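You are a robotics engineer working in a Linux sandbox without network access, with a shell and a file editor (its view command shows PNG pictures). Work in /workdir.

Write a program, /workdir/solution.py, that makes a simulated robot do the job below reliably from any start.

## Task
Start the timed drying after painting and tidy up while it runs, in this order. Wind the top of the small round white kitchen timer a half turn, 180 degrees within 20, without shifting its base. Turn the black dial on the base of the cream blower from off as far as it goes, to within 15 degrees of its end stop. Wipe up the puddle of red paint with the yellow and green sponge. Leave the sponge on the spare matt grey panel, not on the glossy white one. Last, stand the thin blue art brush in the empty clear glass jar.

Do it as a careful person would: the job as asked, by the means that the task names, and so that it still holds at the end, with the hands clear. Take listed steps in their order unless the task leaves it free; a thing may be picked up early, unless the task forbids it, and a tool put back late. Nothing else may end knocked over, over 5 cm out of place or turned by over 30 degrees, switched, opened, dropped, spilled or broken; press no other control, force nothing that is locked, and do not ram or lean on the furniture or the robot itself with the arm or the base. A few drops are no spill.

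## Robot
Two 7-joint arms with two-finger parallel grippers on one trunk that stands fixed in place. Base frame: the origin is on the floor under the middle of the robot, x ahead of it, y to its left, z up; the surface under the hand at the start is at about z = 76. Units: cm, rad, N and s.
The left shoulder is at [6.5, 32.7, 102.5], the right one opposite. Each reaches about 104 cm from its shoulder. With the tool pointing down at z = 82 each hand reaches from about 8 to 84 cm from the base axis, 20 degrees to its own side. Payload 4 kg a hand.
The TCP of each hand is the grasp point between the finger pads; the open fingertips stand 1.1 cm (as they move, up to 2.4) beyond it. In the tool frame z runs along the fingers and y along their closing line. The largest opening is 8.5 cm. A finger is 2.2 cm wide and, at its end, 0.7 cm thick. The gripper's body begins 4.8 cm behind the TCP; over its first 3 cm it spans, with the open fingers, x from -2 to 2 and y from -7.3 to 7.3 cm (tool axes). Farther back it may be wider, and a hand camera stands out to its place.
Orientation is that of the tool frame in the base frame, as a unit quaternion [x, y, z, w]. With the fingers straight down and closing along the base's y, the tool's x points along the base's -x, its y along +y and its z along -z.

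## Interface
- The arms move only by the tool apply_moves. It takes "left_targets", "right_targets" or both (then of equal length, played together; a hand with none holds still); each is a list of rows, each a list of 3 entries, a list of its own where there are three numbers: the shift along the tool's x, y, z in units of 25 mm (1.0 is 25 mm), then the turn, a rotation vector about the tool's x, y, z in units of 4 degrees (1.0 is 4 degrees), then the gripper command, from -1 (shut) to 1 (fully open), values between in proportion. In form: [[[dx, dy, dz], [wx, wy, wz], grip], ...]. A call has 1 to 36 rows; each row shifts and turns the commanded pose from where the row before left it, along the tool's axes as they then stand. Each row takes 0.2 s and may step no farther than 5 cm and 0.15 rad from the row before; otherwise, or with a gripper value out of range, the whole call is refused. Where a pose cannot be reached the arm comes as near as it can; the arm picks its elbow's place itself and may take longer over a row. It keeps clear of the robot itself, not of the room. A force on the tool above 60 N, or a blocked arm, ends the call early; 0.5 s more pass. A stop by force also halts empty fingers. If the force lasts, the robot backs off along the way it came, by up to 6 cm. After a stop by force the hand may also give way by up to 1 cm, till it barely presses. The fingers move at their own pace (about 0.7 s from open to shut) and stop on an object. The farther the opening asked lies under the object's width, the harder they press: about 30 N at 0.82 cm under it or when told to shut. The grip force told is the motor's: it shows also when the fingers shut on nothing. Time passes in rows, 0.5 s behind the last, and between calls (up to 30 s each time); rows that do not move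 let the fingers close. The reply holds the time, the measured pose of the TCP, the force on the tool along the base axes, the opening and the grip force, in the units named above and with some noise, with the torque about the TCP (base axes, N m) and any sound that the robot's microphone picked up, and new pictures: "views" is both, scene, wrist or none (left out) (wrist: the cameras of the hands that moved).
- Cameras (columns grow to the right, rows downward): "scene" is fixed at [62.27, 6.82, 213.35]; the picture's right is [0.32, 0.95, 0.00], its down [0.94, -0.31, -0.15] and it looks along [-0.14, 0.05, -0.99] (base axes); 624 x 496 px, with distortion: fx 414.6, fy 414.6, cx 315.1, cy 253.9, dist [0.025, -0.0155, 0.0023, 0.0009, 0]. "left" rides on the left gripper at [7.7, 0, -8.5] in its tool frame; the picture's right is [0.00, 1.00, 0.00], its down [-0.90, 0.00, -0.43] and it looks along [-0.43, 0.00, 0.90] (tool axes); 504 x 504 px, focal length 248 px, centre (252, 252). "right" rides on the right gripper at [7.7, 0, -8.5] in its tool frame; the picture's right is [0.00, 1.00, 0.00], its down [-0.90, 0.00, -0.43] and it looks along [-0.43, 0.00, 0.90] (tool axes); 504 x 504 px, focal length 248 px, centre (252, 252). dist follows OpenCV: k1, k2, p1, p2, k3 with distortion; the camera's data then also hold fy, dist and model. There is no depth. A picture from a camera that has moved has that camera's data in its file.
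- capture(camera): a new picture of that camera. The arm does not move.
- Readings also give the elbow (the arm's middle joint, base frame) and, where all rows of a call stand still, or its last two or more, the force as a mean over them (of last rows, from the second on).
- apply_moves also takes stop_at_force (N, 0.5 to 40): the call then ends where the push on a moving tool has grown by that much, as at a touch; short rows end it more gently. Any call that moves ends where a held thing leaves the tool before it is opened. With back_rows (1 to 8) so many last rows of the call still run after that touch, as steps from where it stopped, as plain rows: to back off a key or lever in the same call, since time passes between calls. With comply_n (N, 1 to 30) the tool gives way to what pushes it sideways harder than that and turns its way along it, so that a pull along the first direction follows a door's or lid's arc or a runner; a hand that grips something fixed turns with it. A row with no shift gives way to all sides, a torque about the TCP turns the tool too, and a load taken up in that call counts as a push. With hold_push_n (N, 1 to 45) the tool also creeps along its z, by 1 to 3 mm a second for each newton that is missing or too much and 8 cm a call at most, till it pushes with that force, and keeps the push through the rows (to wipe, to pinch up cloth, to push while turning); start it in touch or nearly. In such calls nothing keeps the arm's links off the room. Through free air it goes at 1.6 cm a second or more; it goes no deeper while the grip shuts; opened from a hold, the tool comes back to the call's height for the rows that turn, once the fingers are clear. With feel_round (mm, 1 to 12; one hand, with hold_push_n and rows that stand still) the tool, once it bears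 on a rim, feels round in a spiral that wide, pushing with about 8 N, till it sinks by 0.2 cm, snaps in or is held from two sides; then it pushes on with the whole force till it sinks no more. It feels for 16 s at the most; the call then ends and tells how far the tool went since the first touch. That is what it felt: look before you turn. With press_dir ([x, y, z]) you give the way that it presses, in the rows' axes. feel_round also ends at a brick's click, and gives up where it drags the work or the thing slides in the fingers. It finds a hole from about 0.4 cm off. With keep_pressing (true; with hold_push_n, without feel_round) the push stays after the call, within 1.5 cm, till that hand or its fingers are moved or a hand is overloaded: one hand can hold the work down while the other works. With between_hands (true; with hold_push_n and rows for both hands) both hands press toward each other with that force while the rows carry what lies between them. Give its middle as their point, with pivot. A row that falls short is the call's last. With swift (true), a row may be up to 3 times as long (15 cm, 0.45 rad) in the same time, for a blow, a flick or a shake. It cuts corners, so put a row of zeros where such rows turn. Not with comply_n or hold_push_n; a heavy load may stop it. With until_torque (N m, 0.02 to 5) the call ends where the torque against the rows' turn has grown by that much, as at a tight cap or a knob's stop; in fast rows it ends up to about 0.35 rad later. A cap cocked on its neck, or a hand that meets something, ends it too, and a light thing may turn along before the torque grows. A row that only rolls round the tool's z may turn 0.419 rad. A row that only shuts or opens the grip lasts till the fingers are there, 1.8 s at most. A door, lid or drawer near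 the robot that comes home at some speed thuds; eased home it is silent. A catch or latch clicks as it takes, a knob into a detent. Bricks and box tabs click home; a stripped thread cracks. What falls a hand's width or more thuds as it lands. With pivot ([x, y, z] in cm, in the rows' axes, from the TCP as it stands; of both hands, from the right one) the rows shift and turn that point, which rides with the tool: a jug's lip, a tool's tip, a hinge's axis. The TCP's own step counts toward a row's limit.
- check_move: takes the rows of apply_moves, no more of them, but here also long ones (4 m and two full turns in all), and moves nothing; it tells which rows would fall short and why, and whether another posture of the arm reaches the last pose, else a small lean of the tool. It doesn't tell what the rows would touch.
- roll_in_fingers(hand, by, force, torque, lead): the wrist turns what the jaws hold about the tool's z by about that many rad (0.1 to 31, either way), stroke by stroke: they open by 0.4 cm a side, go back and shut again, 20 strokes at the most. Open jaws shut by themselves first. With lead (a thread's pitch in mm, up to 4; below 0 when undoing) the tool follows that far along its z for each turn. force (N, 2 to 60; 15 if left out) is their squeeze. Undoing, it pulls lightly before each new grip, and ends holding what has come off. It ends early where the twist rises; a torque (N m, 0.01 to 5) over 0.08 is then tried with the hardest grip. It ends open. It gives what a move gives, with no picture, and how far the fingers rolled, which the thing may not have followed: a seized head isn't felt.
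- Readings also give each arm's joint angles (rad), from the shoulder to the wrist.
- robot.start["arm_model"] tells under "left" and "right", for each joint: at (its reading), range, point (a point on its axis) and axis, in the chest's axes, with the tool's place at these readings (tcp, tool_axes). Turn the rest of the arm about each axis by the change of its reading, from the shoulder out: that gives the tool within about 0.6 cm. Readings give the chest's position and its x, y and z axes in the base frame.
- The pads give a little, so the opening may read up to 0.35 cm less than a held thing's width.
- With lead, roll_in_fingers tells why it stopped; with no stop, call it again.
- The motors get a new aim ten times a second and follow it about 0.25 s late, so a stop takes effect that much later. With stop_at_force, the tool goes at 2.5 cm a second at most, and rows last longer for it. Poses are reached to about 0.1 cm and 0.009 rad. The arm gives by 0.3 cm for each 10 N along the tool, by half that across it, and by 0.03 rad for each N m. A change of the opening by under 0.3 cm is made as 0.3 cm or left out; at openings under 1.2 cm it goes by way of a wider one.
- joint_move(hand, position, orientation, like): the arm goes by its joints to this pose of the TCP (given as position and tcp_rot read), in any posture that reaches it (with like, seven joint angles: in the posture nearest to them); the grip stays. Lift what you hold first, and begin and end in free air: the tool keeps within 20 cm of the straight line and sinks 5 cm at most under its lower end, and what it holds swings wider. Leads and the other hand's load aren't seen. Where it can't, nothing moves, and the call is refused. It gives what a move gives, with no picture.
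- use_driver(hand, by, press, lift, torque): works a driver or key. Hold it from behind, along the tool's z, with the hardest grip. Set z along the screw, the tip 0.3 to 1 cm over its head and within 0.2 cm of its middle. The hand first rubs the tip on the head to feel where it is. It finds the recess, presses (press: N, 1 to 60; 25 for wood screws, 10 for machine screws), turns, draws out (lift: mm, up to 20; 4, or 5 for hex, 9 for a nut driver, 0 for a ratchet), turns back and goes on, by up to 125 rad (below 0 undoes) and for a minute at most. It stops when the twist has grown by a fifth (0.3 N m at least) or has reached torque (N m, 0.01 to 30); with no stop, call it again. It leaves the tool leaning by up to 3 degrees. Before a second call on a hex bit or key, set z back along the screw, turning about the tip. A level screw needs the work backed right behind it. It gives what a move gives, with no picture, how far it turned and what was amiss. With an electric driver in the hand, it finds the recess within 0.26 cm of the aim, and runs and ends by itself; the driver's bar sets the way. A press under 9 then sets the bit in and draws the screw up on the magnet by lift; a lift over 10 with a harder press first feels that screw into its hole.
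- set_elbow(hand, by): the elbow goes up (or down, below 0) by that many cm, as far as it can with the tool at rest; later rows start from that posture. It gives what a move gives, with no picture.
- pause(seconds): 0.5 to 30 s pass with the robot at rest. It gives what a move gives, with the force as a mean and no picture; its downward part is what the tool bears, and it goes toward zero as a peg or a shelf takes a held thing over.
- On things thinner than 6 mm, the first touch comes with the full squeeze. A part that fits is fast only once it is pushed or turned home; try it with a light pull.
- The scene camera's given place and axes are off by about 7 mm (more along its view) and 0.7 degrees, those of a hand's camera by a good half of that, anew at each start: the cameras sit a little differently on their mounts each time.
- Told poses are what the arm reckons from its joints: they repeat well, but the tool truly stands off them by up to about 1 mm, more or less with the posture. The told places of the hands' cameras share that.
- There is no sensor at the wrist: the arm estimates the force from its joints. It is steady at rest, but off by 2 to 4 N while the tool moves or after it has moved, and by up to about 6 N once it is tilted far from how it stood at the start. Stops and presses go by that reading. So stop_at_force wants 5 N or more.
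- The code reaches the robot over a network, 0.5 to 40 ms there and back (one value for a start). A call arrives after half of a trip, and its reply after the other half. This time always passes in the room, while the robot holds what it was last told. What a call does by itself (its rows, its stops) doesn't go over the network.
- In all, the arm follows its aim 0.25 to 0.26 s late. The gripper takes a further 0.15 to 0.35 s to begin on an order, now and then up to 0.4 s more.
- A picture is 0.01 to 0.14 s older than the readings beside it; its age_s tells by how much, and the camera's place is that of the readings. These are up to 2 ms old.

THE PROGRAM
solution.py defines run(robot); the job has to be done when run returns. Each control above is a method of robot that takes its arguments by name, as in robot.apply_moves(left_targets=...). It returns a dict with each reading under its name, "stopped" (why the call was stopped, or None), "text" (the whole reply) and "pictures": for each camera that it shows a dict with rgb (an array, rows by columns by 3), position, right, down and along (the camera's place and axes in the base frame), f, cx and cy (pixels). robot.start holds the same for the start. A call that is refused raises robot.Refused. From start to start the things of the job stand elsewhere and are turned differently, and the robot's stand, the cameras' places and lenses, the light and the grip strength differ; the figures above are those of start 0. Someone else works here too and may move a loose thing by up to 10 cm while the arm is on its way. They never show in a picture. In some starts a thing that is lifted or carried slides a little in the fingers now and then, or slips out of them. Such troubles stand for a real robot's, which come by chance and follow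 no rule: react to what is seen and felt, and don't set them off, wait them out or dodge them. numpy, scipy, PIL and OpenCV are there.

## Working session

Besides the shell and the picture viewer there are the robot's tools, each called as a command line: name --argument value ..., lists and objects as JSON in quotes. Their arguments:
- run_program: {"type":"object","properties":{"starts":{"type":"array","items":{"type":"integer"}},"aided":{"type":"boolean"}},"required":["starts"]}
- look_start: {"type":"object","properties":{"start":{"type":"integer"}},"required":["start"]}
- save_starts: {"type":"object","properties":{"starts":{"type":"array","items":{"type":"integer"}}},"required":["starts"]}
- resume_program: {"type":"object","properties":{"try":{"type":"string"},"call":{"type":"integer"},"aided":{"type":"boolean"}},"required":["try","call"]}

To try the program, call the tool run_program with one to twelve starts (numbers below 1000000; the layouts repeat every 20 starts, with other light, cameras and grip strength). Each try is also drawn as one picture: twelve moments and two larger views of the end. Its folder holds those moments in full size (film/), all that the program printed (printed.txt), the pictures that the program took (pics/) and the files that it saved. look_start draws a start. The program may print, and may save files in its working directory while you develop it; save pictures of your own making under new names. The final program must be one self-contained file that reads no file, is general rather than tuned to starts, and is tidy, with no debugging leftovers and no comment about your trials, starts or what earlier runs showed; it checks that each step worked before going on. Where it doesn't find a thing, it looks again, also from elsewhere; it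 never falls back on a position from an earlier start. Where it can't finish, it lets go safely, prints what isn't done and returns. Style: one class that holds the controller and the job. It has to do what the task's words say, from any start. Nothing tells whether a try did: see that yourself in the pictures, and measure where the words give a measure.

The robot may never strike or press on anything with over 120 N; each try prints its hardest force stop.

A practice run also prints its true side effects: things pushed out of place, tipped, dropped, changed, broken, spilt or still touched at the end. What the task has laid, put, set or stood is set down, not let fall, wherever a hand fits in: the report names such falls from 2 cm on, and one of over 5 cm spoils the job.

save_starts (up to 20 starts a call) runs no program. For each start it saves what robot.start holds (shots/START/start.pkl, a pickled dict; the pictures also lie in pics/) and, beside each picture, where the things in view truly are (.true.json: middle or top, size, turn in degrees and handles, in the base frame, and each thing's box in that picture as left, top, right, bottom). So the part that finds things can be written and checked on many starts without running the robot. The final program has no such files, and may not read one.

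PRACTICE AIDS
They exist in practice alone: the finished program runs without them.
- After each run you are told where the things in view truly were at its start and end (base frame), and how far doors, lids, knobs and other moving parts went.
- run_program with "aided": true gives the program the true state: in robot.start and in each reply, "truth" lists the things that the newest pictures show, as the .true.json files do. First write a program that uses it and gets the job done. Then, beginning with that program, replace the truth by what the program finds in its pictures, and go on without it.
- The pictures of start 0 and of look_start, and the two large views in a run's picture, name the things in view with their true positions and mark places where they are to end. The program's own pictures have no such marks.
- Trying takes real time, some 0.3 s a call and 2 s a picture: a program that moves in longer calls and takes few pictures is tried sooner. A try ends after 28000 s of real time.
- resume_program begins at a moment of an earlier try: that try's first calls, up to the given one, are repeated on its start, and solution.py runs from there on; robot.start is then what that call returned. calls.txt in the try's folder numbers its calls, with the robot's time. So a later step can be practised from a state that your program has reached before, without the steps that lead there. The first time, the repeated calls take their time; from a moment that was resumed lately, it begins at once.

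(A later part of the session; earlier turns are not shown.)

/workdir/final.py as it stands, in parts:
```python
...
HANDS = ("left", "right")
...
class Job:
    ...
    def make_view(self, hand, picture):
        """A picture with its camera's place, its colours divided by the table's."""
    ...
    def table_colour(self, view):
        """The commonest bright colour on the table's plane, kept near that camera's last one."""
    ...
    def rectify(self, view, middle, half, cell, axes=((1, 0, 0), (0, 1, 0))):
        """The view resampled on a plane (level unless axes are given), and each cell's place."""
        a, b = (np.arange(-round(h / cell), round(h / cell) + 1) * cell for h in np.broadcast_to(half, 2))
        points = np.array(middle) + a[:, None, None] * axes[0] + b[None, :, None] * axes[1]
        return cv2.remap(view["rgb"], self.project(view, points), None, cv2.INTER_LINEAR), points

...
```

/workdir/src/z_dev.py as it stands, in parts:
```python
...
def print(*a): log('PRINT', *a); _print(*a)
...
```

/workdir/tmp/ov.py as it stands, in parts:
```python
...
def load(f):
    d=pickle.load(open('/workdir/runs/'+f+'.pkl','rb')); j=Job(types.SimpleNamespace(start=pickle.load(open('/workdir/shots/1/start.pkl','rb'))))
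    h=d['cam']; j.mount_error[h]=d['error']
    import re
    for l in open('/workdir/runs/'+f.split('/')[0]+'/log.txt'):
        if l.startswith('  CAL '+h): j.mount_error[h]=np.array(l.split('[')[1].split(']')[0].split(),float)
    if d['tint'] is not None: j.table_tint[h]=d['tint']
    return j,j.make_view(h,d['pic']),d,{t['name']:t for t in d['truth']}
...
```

```bash
cd /workdir; cat src/b_move.py; cat src/z_dev.py; cat tmp/ev.py tmp/ov.py tmp/pk.py tmp/ed.py; cat mk.sh
```

```text
    def __init__(self, robot):
        self.robot = robot
        self.state = dict(robot.start)
        self.arms = {hand: self.read_arm(hand) for hand in HANDS}
        self.grip = {hand: self.grip_command(self.opening(hand)) for hand in HANDS}
        self.at = {}            # each hand's last pose
        self.leaning = {}       # the commanded pose of a hand that presses on something
        self.taken_from = {}    # the pose at which a hand picked up what it holds
        self.known = {}         # where each thing was last seen
        self.blower_head = None
        self.dial_off = None    # the pointer's heading before it was first turned
        self.wound = 0.0
        self.sides_tried = []   # at the jar: the headings of the holding and of the watching hand
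        self.table_tint = {}
        self.mounts = {hand: self.read_mount(hand) for hand in HANDS}
        self.mount_error = {hand: np.zeros(3) for hand in HANDS}

    # ------------------------------------------------------------------ geometry

    @staticmethod
    def direction(heading):
        return np.array([np.cos(np.radians(heading)), np.sin(np.radians(heading)), 0.0])

    @staticmethod
    def wrap(angle, period=360):
        return (angle + period / 2) % period - period / 2

    @staticmethod
    def level(point, height):
        """The point moved to this height over the table."""
        return np.array([point[0], point[1], TABLE + height])

    @staticmethod
    def apart(a, b):
        return float(np.hypot(a[0] - b[0], a[1] - b[1]))

    @staticmethod
    def tool_axes(heading, tilt):
        return Rotation.from_euler("ZY", [heading, -tilt], degrees=True).as_matrix() * [1, -1, -1]

    @staticmethod
    def other(hand):
        return HANDS[hand == "left"]

    def bearing(self, hand, point):
        """The heading from the shoulder to a point."""
        way = point - self.arms[hand]["points"][1]
        return np.degrees(np.arctan2(way[1], way[0]))

    def read_arm(self, hand):
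        model = self.state["arm_model"][hand]
        chest, origin = np.array(self.state["chest axes"], float), np.array(self.state["chest position"], float)
        axes = np.array(model["axis"]) @ chest
        return {"zero": np.array(model["at"]), "range": np.array(model["range"]).T,
                "points": np.array(model["point"]) @ chest + origin,
                "axes": axes / np.linalg.norm(axes, axis=1, keepdims=True),
                "tcp": np.array(model["tcp"]) @ chest + origin,
                "tool": Rotation.from_matrix((np.array(model["tool_axes"]) @ chest).T).as_matrix()}

    def read_mount(self, hand):
        """The tool's axes and place in its camera's axes, as told."""
        picture, (position, axes) = self.state["pictures"][hand], self.pose(hand)
        camera = np.array([picture["right"], picture["down"], picture["along"]])
        return camera @ axes, camera @ (position - picture["position"])

    def forward(self, hand, joints):
        """The tool's place and axes at these joint angles, and each joint's place and axis."""
        arm = self.arms[hand]
        turns = Rotation.from_rotvec(arm["axes"] * (joints - arm["zero"])[:, None]).as_matrix()
        turn, shift, points, axes = np.eye(3), np.zeros(3), [], []
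        for point, axis, own_turn in zip(arm["points"], arm["axes"], turns):
            points.append(turn @ point + shift)
            axes.append(turn @ axis)
            turn = turn @ own_turn
            shift = points[-1] - turn @ point
        return turn @ arm["tcp"] + shift, turn @ arm["tool"], np.array(points), np.array(axes)

    def posture(self, hand, position, heading, tilt):
        """Elbow-up joint angles for a pose, and their room to the limits in rad (below 0: out of reach)."""
        axes, (low, high) = self.tool_axes(heading, tilt), self.arms[hand]["range"]
        bearing = self.bearing(hand, position - 31 * axes[:, 2])
        side = 1 if hand == "left" else -1
        roll = self.wrap(heading - bearing) * np.cos(np.radians(tilt)) ** 2
        joints = np.array([-side * np.radians(bearing), 0.6, 0, 1.2, 0, 1.0, -side * np.radians(roll)])
        for step in range(50):
            tcp, tool, points, joint_axes = self.forward(hand, joints)
            error = np.r_[(position - tcp) / 30, Rotation.from_matrix(axes @ tool.T).as_rotvec()]
            if step > 20 and abs(error).max() < 1e-3:
                return joints, float(np.minimum(joints - low, high - joints).min())
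            jacobian = np.vstack([np.cross(joint_axes, tcp - points).T / 30, joint_axes.T])
            inverse = jacobian.T @ np.linalg.inv(jacobian @ jacobian.T + 1e-3 * np.eye(6))
            relax = -joints * [0, 0, 0.3, 0, 0.15, 0, 0.03] * (step < 20)
            change = inverse @ (error - jacobian @ relax) + relax
            joints = np.clip(joints + change / max(1, abs(change).max() / 0.3), low, high)
        return joints, -float(abs(error).max())

    def hand_balls(self, position, heading, tilt, opening):
        """The hand from the pads back to the wrist as balls: their middles and radii."""
        balls = [(0, 0, -8, 3.9), (0, 0, -14, 4.6), (0, 0, -22, 4.8), (0, 0, -31, 5.5),
                 (7.8, 0, -8.6, 2.7), (5.5, 0, -16.3, 3.2), (-4, 0, -10.3, 2.5)]
        for side in (1, -1):
            balls += [(0, side * (opening / 2 + 0.3), 1.1, 1.2), (0, side * (opening / 2 + 0.6), -0.8, 1.3),
                      (0, side * (opening / 2 + 1.4), -3.2, 1.6), (0, side * (opening / 4 + 3.6), -6.3, 2.0)]
        balls = np.array(balls)
        return balls[:, :3] @ self.tool_axes(heading, tilt).T + position, balls[:, 3]

    def gap(self, middles, radii, but=None):
        """How far some balls stay from the jar, the timer, the blower's head and the robot's own deck."""
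        gaps = [(middles[:, 0] - DECK_FRONT, middles[:, 2] - DECK_TOP)]
        for name, radius, height in (("jar", JAR_RADIUS, JAR_HEIGHT), ("timer", TIMER_RADIUS, TIMER_HEIGHT)):
            if name in self.known and name != but:
                beside = np.linalg.norm((middles - self.known[name]["place"])[:, :2], axis=1) - radius
                gaps.append((beside, middles[:, 2] - TABLE - height))
        if self.blower_head:
            face, axis = self.blower_head
            depth = (middles - face) @ axis
            gaps.append((np.linalg.norm(middles - face - depth[:, None] * axis, axis=1) - HEAD_RADIUS, -depth))
        return min((np.hypot(beside.clip(0), above.clip(0)) - radii).min() for beside, above in gaps)

    def clearance(self, position, heading, tilt, opening, but=None):
        return self.gap(*self.hand_balls(position, heading, tilt, opening), but)

    def ease(self, hand, position, heading, tilt, opening, but=None):
        """How well a pose suits the arm: 1 with room to spare all round, 0 or less if it won't do."""
        return min(self.posture(hand, position, heading, tilt)[1] / 0.3,
                   self.clearance(position, heading, tilt, opening, but) / 1.5, 1)

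    # ------------------------------------------------------------------ moving

    def pose(self, hand):
        return (np.array(self.state[hand + "_position"], float),
                Rotation.from_quat(self.state[hand + "_tcp_rot"]).as_matrix())

    def opening(self, hand):
        return self.state[hand + "_gripper_width"]

    def force(self, hand):
        return np.array(self.state[hand + "_ft_force"], float)

    @staticmethod
    def grip_command(opening):
        return float(np.clip(2 * opening / FULL_OPENING - 1, -1, 1))

    def play(self, hand, rows, **options):
        """Send rows of (shift, turn) in the tool's axes; False if the call ended early."""
        rows = [[(shift / 2.5).tolist(), (np.degrees(turn) / 4).tolist(), self.grip[hand]] for shift, turn in rows]
        for first in range(0, len(rows), 36):
            self.state.update(self.robot.apply_moves(**{hand + "_targets": rows[first:first + 36]}, **options))
            if self.state["stopped"]:
                return False
        return True

    def fingers(self, hand, opening):
        self.grip[hand] = self.grip_command(opening)
        self.play(hand, [(np.zeros(3), np.zeros(3))])

    def move(self, hand, *poses, step=4.5, turn=8.0, pressing=False, rest=1, **options):
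        """Go through poses in straight lines; a bare position keeps the heading and tilt.

        While it presses, the arm gives, so the next move goes on from the commanded pose.
        """
        position, axes = self.leaning.pop(hand, None) or self.pose(hand)
        last, rows = np.r_[position, self.at[hand][1:]], []
        for pose in poses:
            goal = np.r_[pose[0], pose[1:]] if isinstance(pose, tuple) else np.r_[pose, last[3:]]
            count = max(np.linalg.norm((goal - last)[:3]) / step, np.linalg.norm((goal - last)[3:]) / turn)
            for point in np.linspace(last, goal, int(count) + 2)[1:]:
                twist = Rotation.from_matrix(axes.T @ self.tool_axes(*point[3:])).as_rotvec()
                parts = int(np.linalg.norm(twist) / 0.148) + 1
                for _ in range(parts):
                    rows.append((axes.T @ (point[:3] - position) / parts, twist / parts))
                    axes = axes @ Rotation.from_rotvec(twist / parts).as_matrix()
                position = point[:3]
            last = goal
        whole = self.play(hand, rows + [(np.zeros(3), np.zeros(3))] * rest, **options)
        if whole and pressing:
            self.leaning[hand] = position, axes
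        reached, tool = self.pose(hand)
        halfway = (self.at[hand][1] + last[3]) / 2
        heading = halfway + self.wrap(np.degrees(np.arctan2(tool[0, 1], -tool[1, 1])) - halfway)
        tilt = np.degrees(np.arctan2(tool[2, 0], -tool[2, 2]))
        there = pressing or (np.linalg.norm(reached - position) < 0.6
                             and np.hypot(heading - last[3], tilt - last[4]) < 4)
        self.at[hand] = (last[:3], *last[3:]) if whole and there else (reached, heading, tilt)
        return whole and there

    def swing(self, hand, position, heading, tilt):
        """Go by the joints into the elbow-up posture for a pose."""
        joints, _ = self.posture(hand, position, heading, tilt)
        orientation = Rotation.from_matrix(self.tool_axes(heading, tilt)).as_quat()
        self.state.update(self.robot.joint_move(hand=hand, position=position.tolist(),
                                                orientation=orientation.tolist(), like=joints.tolist()))
        self.leaning.pop(hand, None)
        self.at[hand] = position, heading, tilt
        self.check(np.linalg.norm(self.pose(hand)[0] - position) < 1.5, f"the {hand} arm did not get there")

    def unwound(self, hand, position, heading):
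        """The same heading, counted the way round that the wrist can turn."""
        bearing = self.bearing(hand, position)
        return bearing + self.wrap(heading - bearing)

    def travel(self, hand, position, heading, tilt, height=TRAVEL_HEIGHT):
        """Go to a pose in free air, over the top of what stands on the table."""
        start, old_heading, old_tilt = self.at[hand]
        goal = position, self.unwound(hand, position, heading), tilt
        poses = [goal]
        if self.apart(start, position) > 6 or abs(goal[1] - old_heading) > 30:
            poses = [self.level(start, max(height, start[2] - TABLE)),
                     (self.level(position, max(height, position[2] - TABLE)), *goal[1:]), goal]
        if not self.move(hand, *poses):
            self.check(not self.state["stopped"], f"the {hand} arm was stopped: {self.state['stopped']}")
            self.swing(hand, self.level(position, max(height + 4, position[2] - TABLE)), *goal[1:])
            self.check(self.move(hand, goal), f"the {hand} arm can't reach its goal")

    def go_home(self, hand):
        """Park a hand high at its own side, open and out of the other one's way."""
        side = 1 if hand == "left" else -1
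        home = np.array([38, 54 * side, TABLE + 36])
        if np.linalg.norm(self.pose(hand)[0] - home) > 1:
            self.travel(hand, home, 20 * side, 0)
        if self.opening(hand) < FULL_OPENING - 0.3:
            self.fingers(hand, FULL_OPENING)

    def feel_down(self, hand, position):
        """Go slowly to a place; True if something was touched on the way."""
        return not self.move(hand, position, step=0.5, stop_at_force=6)

    def lift(self, hand, by):
        return self.move(hand, self.pose(hand)[0] + by * UP, step=2.5)

    @staticmethod
    def check(condition, trouble):
        if not condition:
            raise RuntimeError(trouble)



# ---- development wrapper
import builtins, pickle, traceback, time
_log = open('log.txt', 'a')
np.set_printoptions(precision=2, suppress=True, linewidth=200)
_print = builtins.print
def log(*a): _print(*a, file=_log, flush=True)
def print(*a): log('PRINT', *a); _print(*a)
class Dev(Job):
    n = 0
    truth = {}
    def tr(self, rep):
        for t in rep.get('truth', []) or []:
            if 'pebble' not in t['name']: self.truth[t['name']] = t
    def play(self, hand, rows, **o):
        r = super().play(hand, rows, **o); s = self.state
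        heard = [l for l in s['text'].split('\n') if l.startswith('heard')]
        p, R = self.pose(hand)
        if len(rows) > 0: log(f"  t={s['clock']:.1f} {hand[0]} n={len(rows)} p={p} h={np.degrees(np.arctan2(R[0,1],-R[1,1])):.1f} t={np.degrees(np.arctan2(R[2,0],-R[2,2])):.1f} F={s[hand+'_ft_force']} Tz={s[hand+'_ft_torque'][2]} w={self.opening(hand)} g={s[hand+'_grasp_force']}", o or '', s['stopped'] or '', heard or '')
        return r
    def calibrate(self, hand, views):
        r = super().calibrate(hand, views); log('  CAL', hand, self.mount_error[hand], r); return r
    def swing(self, hand, *a):
        log('  SWING', hand, a); super().swing(hand, *a)
    def look(self, hand):
        rep = self.robot.capture(camera=hand); self.truth = {}; self.tr(rep); self.n += 1
        pickle.dump(dict(pic=rep['pictures'][hand], cam=hand, pose=self.pose(hand), truth=list(self.truth.values()), error=self.mount_error[hand], tint=self.table_tint.get(hand), width=self.opening(hand)), open('v%02d.pkl' % self.n, 'wb'))
        v = self.make_view(hand, rep['pictures'][hand]); v['n'] = self.n; v['truth'] = self.truth
        log(f'  LOOK v{self.n:02d}', hand, {k: t['now'] for k, t in self.truth.items() if 'now' in t} or '', {'base': self.truth['kitchen timer'].get('yaw')} if 'kitchen timer' in self.truth else '')
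        return v
    def spot(self, name, view, *a, **k):
        f = super().spot(name, view, *a, **k)
        t = view['truth'].get({'timer': 'dial', 'dial': 'blower dial', 'panel': 'bare panel', 'jar': 'rinsing jar', 'brush': 'art brush'}.get(name, name))
        if f or a: log(f"  SPOT {name} v{view['n']:02d}", f and '%s s=%.2f h=%.0f' % (f['place'][:2], f['score'], f.get('heading', 0)), ('err %s' % (f['place'][:2] - (t.get('centre') or t['top'])[:2])) if f and t else '')
        return f
    def watch(self, hand, held):
        r = super().watch(hand, held); p, R = self.pose(hand); t = self.truth.get('art brush')
        log('  WATCH', r[1], ('err', p + R @ (r[1][0] + 11.25 * r[1][1]) - t['centre']) if t and r[1] else ''); return r
    def blue_in_mouth(self, view):
        r = super().blue_in_mouth(view); log('  INMOUTH', r); return r
    def paint_left(self, *a):
        r = super().paint_left(*a); log('  PAINT', len(r)); return r
    def attempt(self, step, name, tries):
        t = time.process_time(); log('STEP', step.__name__, self.state['clock']); r = super().attempt(step, name, tries)
        log('END', step.__name__, r, self.state['clock'], 'cpu %.1f' % (time.process_time() - t), 'wound', self.wound, 'dialled', self.dial_off is not None and 'dial' in self.known and self.dialled()); return r
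def run(robot):
    try: Dev(robot).run()
    except Exception: log(traceback.format_exc()); raise
"""ev.py name globs... : true score near the truth and best false score over the table, per saved picture"""
import sys,glob,os; sys.path.insert(0,'tmp')
from ov import *
from multiprocessing import Pool
cv2.setNumThreads(1)
TN={'timer':'dial','dial':'blower dial','panel':'bare panel','jar':'rinsing jar','brush':'art brush','sponge':'sponge'}
name=sys.argv[1]
def one(f):
    j,v,d,T=load(f); t=T.get(TN[name]); r=dict(f=f,z=d['pose'][0][2]-76)
    if t:
        c=np.array(t.get('centre') or t['top'])
        if name=='brush' and t.get('tilt',0)>10: return r
        s=getattr(j,'see_'+name)(v,c,2)
        px=j.project(v,c); r['px']=px; r['d']=np.linalg.norm(c-v['position'])
        r['true']=float(s['score']) if s else 0; r['err']=(s['place']-c)[:2] if s else None; r['c']=c
    if int(f[-2:])<=10 or 'all' in os.environ:
        s=getattr(j,'see_'+name)(v,*(((70,0),(32,80)) if name=="dial" else ((52,0),(32,80))))
        if s: r['best']=(float(s['score']),s['place'])
    return r
if __name__=='__main__':
    fs=sorted(f[5:-4] for g in sys.argv[2:] for f in glob.glob('runs/'+g+'.pkl'))
    R=Pool(8).map(one,fs); pickle.dump(R,open('tmp/ev.pkl','wb'))
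    for run in sorted({r['f'].split('/')[0] for r in R}):
        rs=[r for r in R if r['f'].startswith(run+'/')]; cs=[r['c'] for r in rs if 'c' in r]
        o=' '.join('%s:%.2f%s'%(r['f'][-2:],r['true'],'' if r['err'] is None or np.hypot(*r['err'])<0.7 else '(e%.1f)'%np.hypot(*r['err'])) for r in rs if 'true' in r and r['true']>float(os.environ.get('MIN',0.1)))
        fal=[(r['best'][0],r['f'][-2:],r['best'][1]) for r in rs if 'best' in r and all(np.hypot(*(r['best'][1]-c)[:2])>4 for c in cs)]
        b=max(fal,key=lambda x:x[0],default=None)
        print(run,o,'| FALSE',b and '%.2f v%s %s'%(b[0],b[1],b[2][:2].round()))
import sys,pickle,types
exec(open('/workdir/final.py').read())
np.set_printoptions(precision=2,suppress=True,linewidth=170)
def load(f):
    d=pickle.load(open('/workdir/runs/'+f+'.pkl','rb')); j=Job(types.SimpleNamespace(start=pickle.load(open('/workdir/shots/1/start.pkl','rb'))))
    h=d['cam']; j.mount_error[h]=d['error']
    import re
    for l in open('/workdir/runs/'+f.split('/')[0]+'/log.txt'):
        if l.startswith('  CAL '+h): j.mount_error[h]=np.array(l.split('[')[1].split(']')[0].split(),float)
    if d['tint'] is not None: j.table_tint[h]=d['tint']
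    return j,j.make_view(h,d['pic']),d,{t['name']:t for t in d['truth']}
def draw(j,v,im,P,c,k,off=(0,0),closed=False):
    cv2.polylines(im,[np.int32((j.project(v,np.array(P))-off+0.5)*k*16)],closed,c,1,cv2.LINE_AA,4)
def circ(c,r): return np.array([c+r*Job.direction(a) for a in range(0,361,6)])
if __name__=='__main__':
  ims=[]
  for f in sys.argv[1:]:
    j,v,d,T=load(f); p,R=d['pose']; print(d['error'],R.T@(v['position']-p))
    im=cv2.resize(np.ascontiguousarray(d['pic']['rgb'][190:390,120:390,::-1]),None,fx=3.4,fy=3.4,interpolation=cv2.INTER_CUBIC)
    for s in(1,-1): draw(j,v,im,np.array([[-1.1,4.26,-1.6],[-1.1,4.26,1.],[1.05,4.26,1.],[1.05,4.96,1.],[1.05,4.96,0.5]])*[1,s,1]@R.T+p,(0,0,255),3.4,(120,190))
    c=np.array(T['dial']['centre']); c[2]=81.4; draw(j,v,im,circ(c,3.05),(0,255,0),3.4,(120,190))
    t=j.see_timer(v,c,3); print(t['place']-c); draw(j,v,im,circ(t['place'],3.0),(255,0,0),3.4,(120,190))
    ims.append(im)
  cv2.imwrite('tmp/v.png',np.vstack([np.hstack(ims[:2]),np.hstack(ims[2:])]))
import cv2,sys,pickle,numpy as np
out,cols,sc=sys.argv[1],int(sys.argv[2]),float(sys.argv[3]); ims=[]
for f in sys.argv[4:]:
    i=np.ascontiguousarray(pickle.load(open('runs/'+f+'.pkl','rb'))['pic']['rgb'][...,::-1]); i=cv2.resize(i,(int(i.shape[1]*504/i.shape[0]*sc),int(504*sc)),interpolation=cv2.INTER_CUBIC if sc>1 else cv2.INTER_AREA)
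    cv2.putText(i,f,(4,14),0,0.45,(0,255,255),1); ims.append(i)
while len(ims)%cols: ims.append(ims[0]*0)
cv2.imwrite(out,np.vstack([np.hstack(ims[k:k+cols]) for k in range(0,len(ims),cols)]))
def ed(f,*pairs):
    s=open('/workdir/src/'+f).read()
    for a,b in zip(pairs[::2],pairs[1::2]):
        assert s.count(a)==1,(f,s.count(a),a)
        s=s.replace(a,b)
    open('/workdir/src/'+f,'w').write(s)
def fn(f,name,new):
    "replace a whole method"
    import re
    s=open('/workdir/src/'+f).read()
    m=re.search(r'(    @staticmethod\n)?    def %s\(.*?\n(?=\n(    (def |@static|# ---)|\ndef )|\n\Z)'%name,s,re.S); assert m,name
    s=s[:m.start()]+new.strip('\n')+'\n'+s[m.end():] if new else s[:m.start()]+s[m.end()+1:]
    open('/workdir/src/'+f,'w').write(s)
#!/bin/sh
cd /workdir
cat src/a_head.py src/b_move.py src/c_see.py src/d_job.py > final.py
if [ "$1" = final ]; then cp final.py solution.py; else cat final.py src/z_dev.py > solution.py; fi
python -m py_compile solution.py && wc -l final.py
```

```bash
cd /workdir; python tmp/pk.py tmp/m.png 4 0.75 015_start25/v01 015_start25/v02 015_start25/v03 015_start25/v04 015_start25/v08 015_start25/v09 015_start25/v29 015_start25/v30; ls shots | tr '\n' ' '; ls shots/100 shots/100/pics; nproc
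```

```text
0 1 10 100 101 102 103 104 105 106 107 108 109 11 110 111 112 113 114 115 116 117 118 119 12 13 14 15 16 17 18 19 2 3 4 5 6 7 8 9 shots/100:
pics
start.pkl

shots/100/pics:
000_left.json
000_left.png
000_left.true.json
000_right.json
000_right.png
000_right.true.json
000_scene.json
000_scene.png
000_scene.true.json
2
```

View /workdir/tmp/m.png

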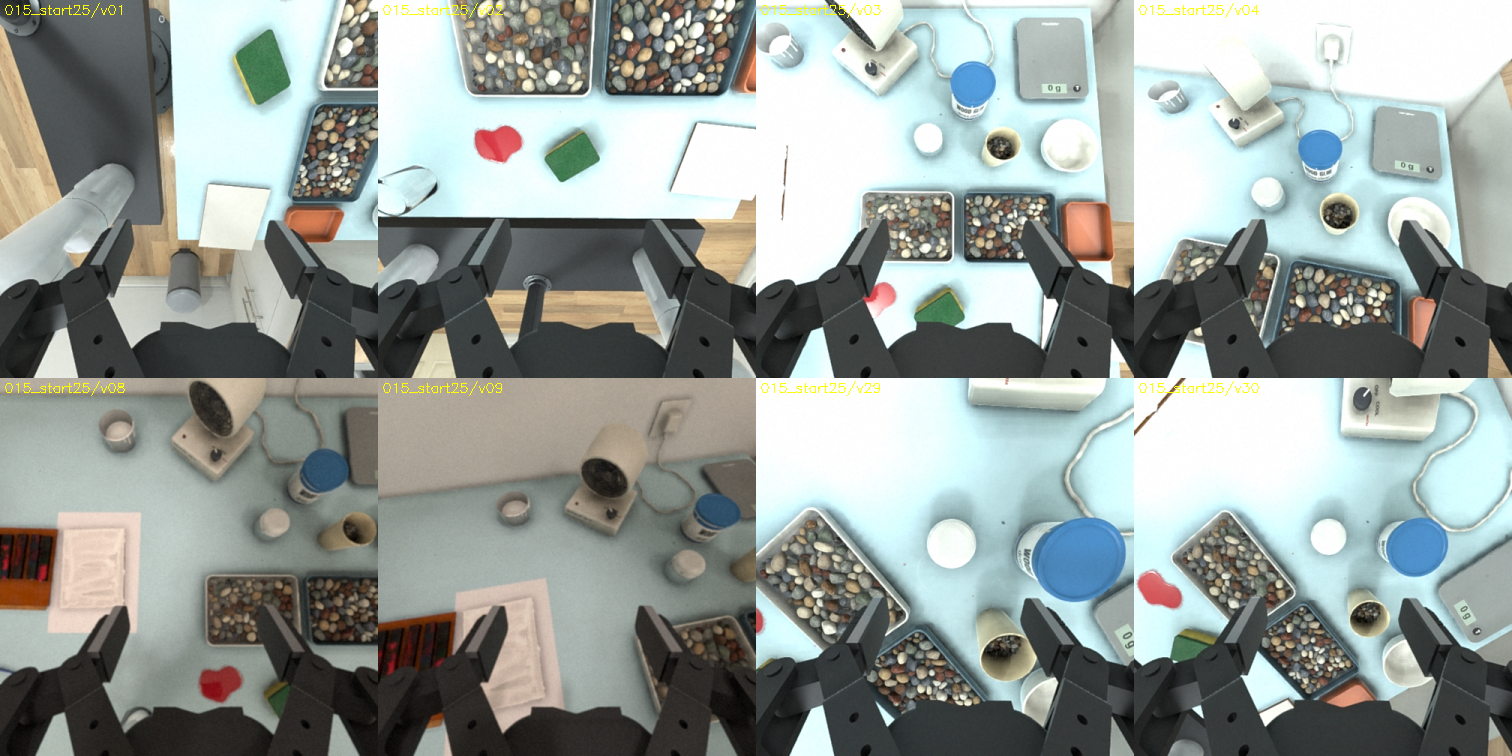

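save_starts --starts '[120,121,122,123,124,125,126,127,128,129,130,131,132,133,134,135,136,137,138,139]'

```text
shots/120: start.pkl, pics/000_scene.true.json, pics/000_right.true.json, pics/000_left.true.json
shots/121: start.pkl, pics/000_scene.true.json, pics/000_right.true.json, pics/000_left.true.json
shots/122: start.pkl, pics/000_scene.true.json, pics/000_right.true.json, pics/000_left.true.json
shots/123: start.pkl, pics/000_scene.true.json, pics/000_right.true.json, pics/000_left.true.json
shots/124: start.pkl, pics/000_scene.true.json, pics/000_right.true.json, pics/000_left.true.json
shots/125: start.pkl, pics/000_scene.true.json, pics/000_right.true.json, pics/000_left.true.json
shots/126: start.pkl, pics/000_scene.true.json, pics/000_right.true.json, pics/000_left.true.json
shots/127: start.pkl, pics/000_scene.true.json, pics/000_right.true.json, pics/000_left.true.json
shots/128: start.pkl, pics/000_scene.true.json, pics/000_right.true.json, pics/000_left.true.json
shots/129: start.pkl, pics/000_scene.true.json, pics/000_right.true.json, pics/000_left.true.json
shots/130: start.pkl, pics/000_scene.true.json, pics/000_right.true.json, pics/000_left.true.json
shots/131: start.pkl, pics/000_scene.true.json, pics/000_right.true.json, pics/000_left.true.json
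shots/132: start.pkl, pics/000_scene.true.json, pics/000_right.true.json, pics/000_left.true.json
shots/133: start.pkl, pics/000_scene.true.json, pics/000_right.true.json, pics/000_left.true.json
shots/134: start.pkl, pics/000_scene.true.json, pics/000_right.true.json, pics/000_left.true.json
shots/135: start.pkl, pics/000_scene.true.json, pics/000_right.true.json, pics/000_left.true.json
shots/136: start.pkl, pics/000_scene.true.json, pics/000_right.true.json, pics/000_left.true.json
shots/137: start.pkl, pics/000_scene.true.json, pics/000_right.true.json, pics/000_left.true.json
shots/138: start.pkl, pics/000_scene.true.json, pics/000_right.true.json, pics/000_left.true.json
shots/139: start.pkl, pics/000_scene.true.json, pics/000_right.true.json, pics/000_left.true.json
```

save_starts --starts '[140,141,142,143,144,145,146,147,148,149,150,151,152,153,154,155,156,157,158,159]'

```text
shots/140: start.pkl, pics/000_scene.true.json, pics/000_right.true.json, pics/000_left.true.json
shots/141: start.pkl, pics/000_scene.true.json, pics/000_right.true.json, pics/000_left.true.json
shots/142: start.pkl, pics/000_scene.true.json, pics/000_right.true.json, pics/000_left.true.json
shots/143: start.pkl, pics/000_scene.true.json, pics/000_right.true.json, pics/000_left.true.json
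shots/144: start.pkl, pics/000_scene.true.json, pics/000_right.true.json, pics/000_left.true.json
shots/145: start.pkl, pics/000_scene.true.json, pics/000_right.true.json, pics/000_left.true.json
shots/146: start.pkl, pics/000_scene.true.json, pics/000_right.true.json, pics/000_left.true.json
shots/147: start.pkl, pics/000_scene.true.json, pics/000_right.true.json, pics/000_left.true.json
shots/148: start.pkl, pics/000_scene.true.json, pics/000_right.true.json, pics/000_left.true.json
shots/149: start.pkl, pics/000_scene.true.json, pics/000_right.true.json, pics/000_left.true.json
shots/150: start.pkl, pics/000_scene.true.json, pics/000_right.true.json, pics/000_left.true.json
shots/151: start.pkl, pics/000_scene.true.json, pics/000_right.true.json, pics/000_left.true.json
shots/152: start.pkl, pics/000_scene.true.json, pics/000_right.true.json, pics/000_left.true.json
shots/153: start.pkl, pics/000_scene.true.json, pics/000_right.true.json, pics/000_left.true.json
shots/154: start.pkl, pics/000_scene.true.json, pics/000_right.true.json, pics/000_left.true.json
shots/155: start.pkl, pics/000_scene.true.json, pics/000_right.true.json, pics/000_left.true.json
shots/156: start.pkl, pics/000_scene.true.json, pics/000_right.true.json, pics/000_left.true.json
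shots/157: start.pkl, pics/000_scene.true.json, pics/000_right.true.json, pics/000_left.true.json
shots/158: start.pkl, pics/000_scene.true.json, pics/000_right.true.json, pics/000_left.true.json
shots/159: start.pkl, pics/000_scene.true.json, pics/000_right.true.json, pics/000_left.true.json
```

```bash
cd /workdir; cat > tmp/x1.py <<'E'
import sys; sys.path.insert(0,'tmp')
from ov import *
import glob
rows=[];ims=[]
for s in sorted(int(x.split('/')[1]) for x in glob.glob('shots/*')):
    st=pickle.load(open(f'shots/{s}/start.pkl','rb')); j=Job(types.SimpleNamespace(start=st))
    for h in HANDS:
        p=st['pictures'][h]; v=j.make_view(h,p); v['rgb']=p['rgb'].astype(np.float32)
        patch,_=j.rectify(v,[58,0,76],(36,60),0.5); m=patch[...,1]>0
        rows.append(((patch[...,1][m]>250).mean(),(patch.min(axis=2)[m]>250).mean(),s,h,np.percentile(patch[...,1][m],70),j.table_colour(v),j.table_tint.get(h),p['rgb']))
rows.sort(key=lambda r:-r[4])
for r in rows[:22]+rows[-8:]: print('%.2f %.2f'%r[:2],*r[2:7])
print(np.percentile([r[4] for r in rows],[0,5,25,50,75,90,95,100]))
ims=[cv2.resize(r[7][...,::-1],(252,252),interpolation=cv2.INTER_AREA) for r in rows[:18]+rows[-6:]]
cv2.imwrite('tmp/m.png',np.vstack([np.hstack(ims[k:k+6]) for k in range(0,24,6)]))
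E
python tmp/x1.py
```

```text
0.14 0.05 12 right 235.95312 [195.92 221.58 228.63] [-0.12  0.03]
0.18 0.06 19 right 233.0 [203.18 229.61 231.9 ] [-0.12  0.01]
0.05 0.02 124 left 227.59297 [195.75 222.48 226.4 ] [-0.12  0.01]
0.12 0.00 145 right 224.88672 [209.28 228.32 226.36] [-0.08 -0.01]
0.13 0.07 154 right 224.48477 [198.41 216.22 210.53] [-0.09 -0.03]
0.05 0.03 105 left 223.41992 [186.52 212.92 220.32] [-0.13  0.03]
0.07 0.04 14 right 221.8794 [191.54 217.05 217.91] [-0.12  0.  ]
0.02 0.00 111 left 217.53125 [186.59 210.56 206.81] [-0.12 -0.02]
0.04 0.03 124 right 216.62695 [182.04 212.41 223.59] [-0.16  0.06]
0.00 0.00 14 left 215.07422 [183.52 208.53 207.52] [-0.13 -0.  ]
0.00 0.00 128 left 213.71553 [180.06 206.97 217.69] [-0.14  0.05]
0.01 0.00 115 left 213.47285 [184.65 206.09 205.29] [-0.11  0.  ]
0.10 0.05 111 right 213.01796 [191.32 210.53 204.44] [-0.1  -0.03]
0.00 0.00 15 left 212.98799 [174.94 204.03 215.1 ] [-0.15  0.05]
0.00 0.00 6 left 212.43828 [185.65 207.44 205.41] [-0.11 -0.01]
0.06 0.05 139 right 212.42188 [181.29 209.65 217.1 ] [-0.15  0.03]
0.05 0.00 150 right 212.0 [196.87 209.46 207.72] [-0.06 -0.01]
0.00 0.00 150 left 211.98926 [183.24 210.02 219.05] [-0.13  0.04]
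0.00 0.00 0 left 210.5 [176.74 203.32 214.61] [-0.14  0.05]
0.07 0.04 121 right 208.79843 [189.54 206.25 209.49] [-0.08  0.01]
0.00 0.00 16 left 207.23672 [171.93 194.45 192.22] [-0.12 -0.01]
0.00 0.00 0 right 207.0 [175.26 203.77 214.05] [-0.15  0.05]
0.00 0.00 103 left 149.09375 [125.55 143.25 148.86] [-0.13  0.03]
0.00 0.00 106 right 149.09375 [134.32 148.35 149.99] [-0.1   0.01]
0.00 0.00 108 right 146.0 [124.08 144.08 147.06] [-0.15  0.02]
0.00 0.00 146 right 145.05489 [127.65 140.38 140.16] [-0.09 -0.  ]
0.00 0.00 137 left 145.0 [112.9  137.83 145.63] [-0.2   0.05]
0.00 0.00 156 right 137.48944 [130.57 146.5  147.  ] [-0.11  0.01]
0.00 0.00 149 right 135.57462 [115.33 136.98 146.06] [-0.17  0.07]
0.00 0.00 9 right 131.29257 [114.8  132.81 136.87] [-0.14  0.03]
[131.29 149.14 172.56 184.65 199.59 212.04 216.67 235.95]
```

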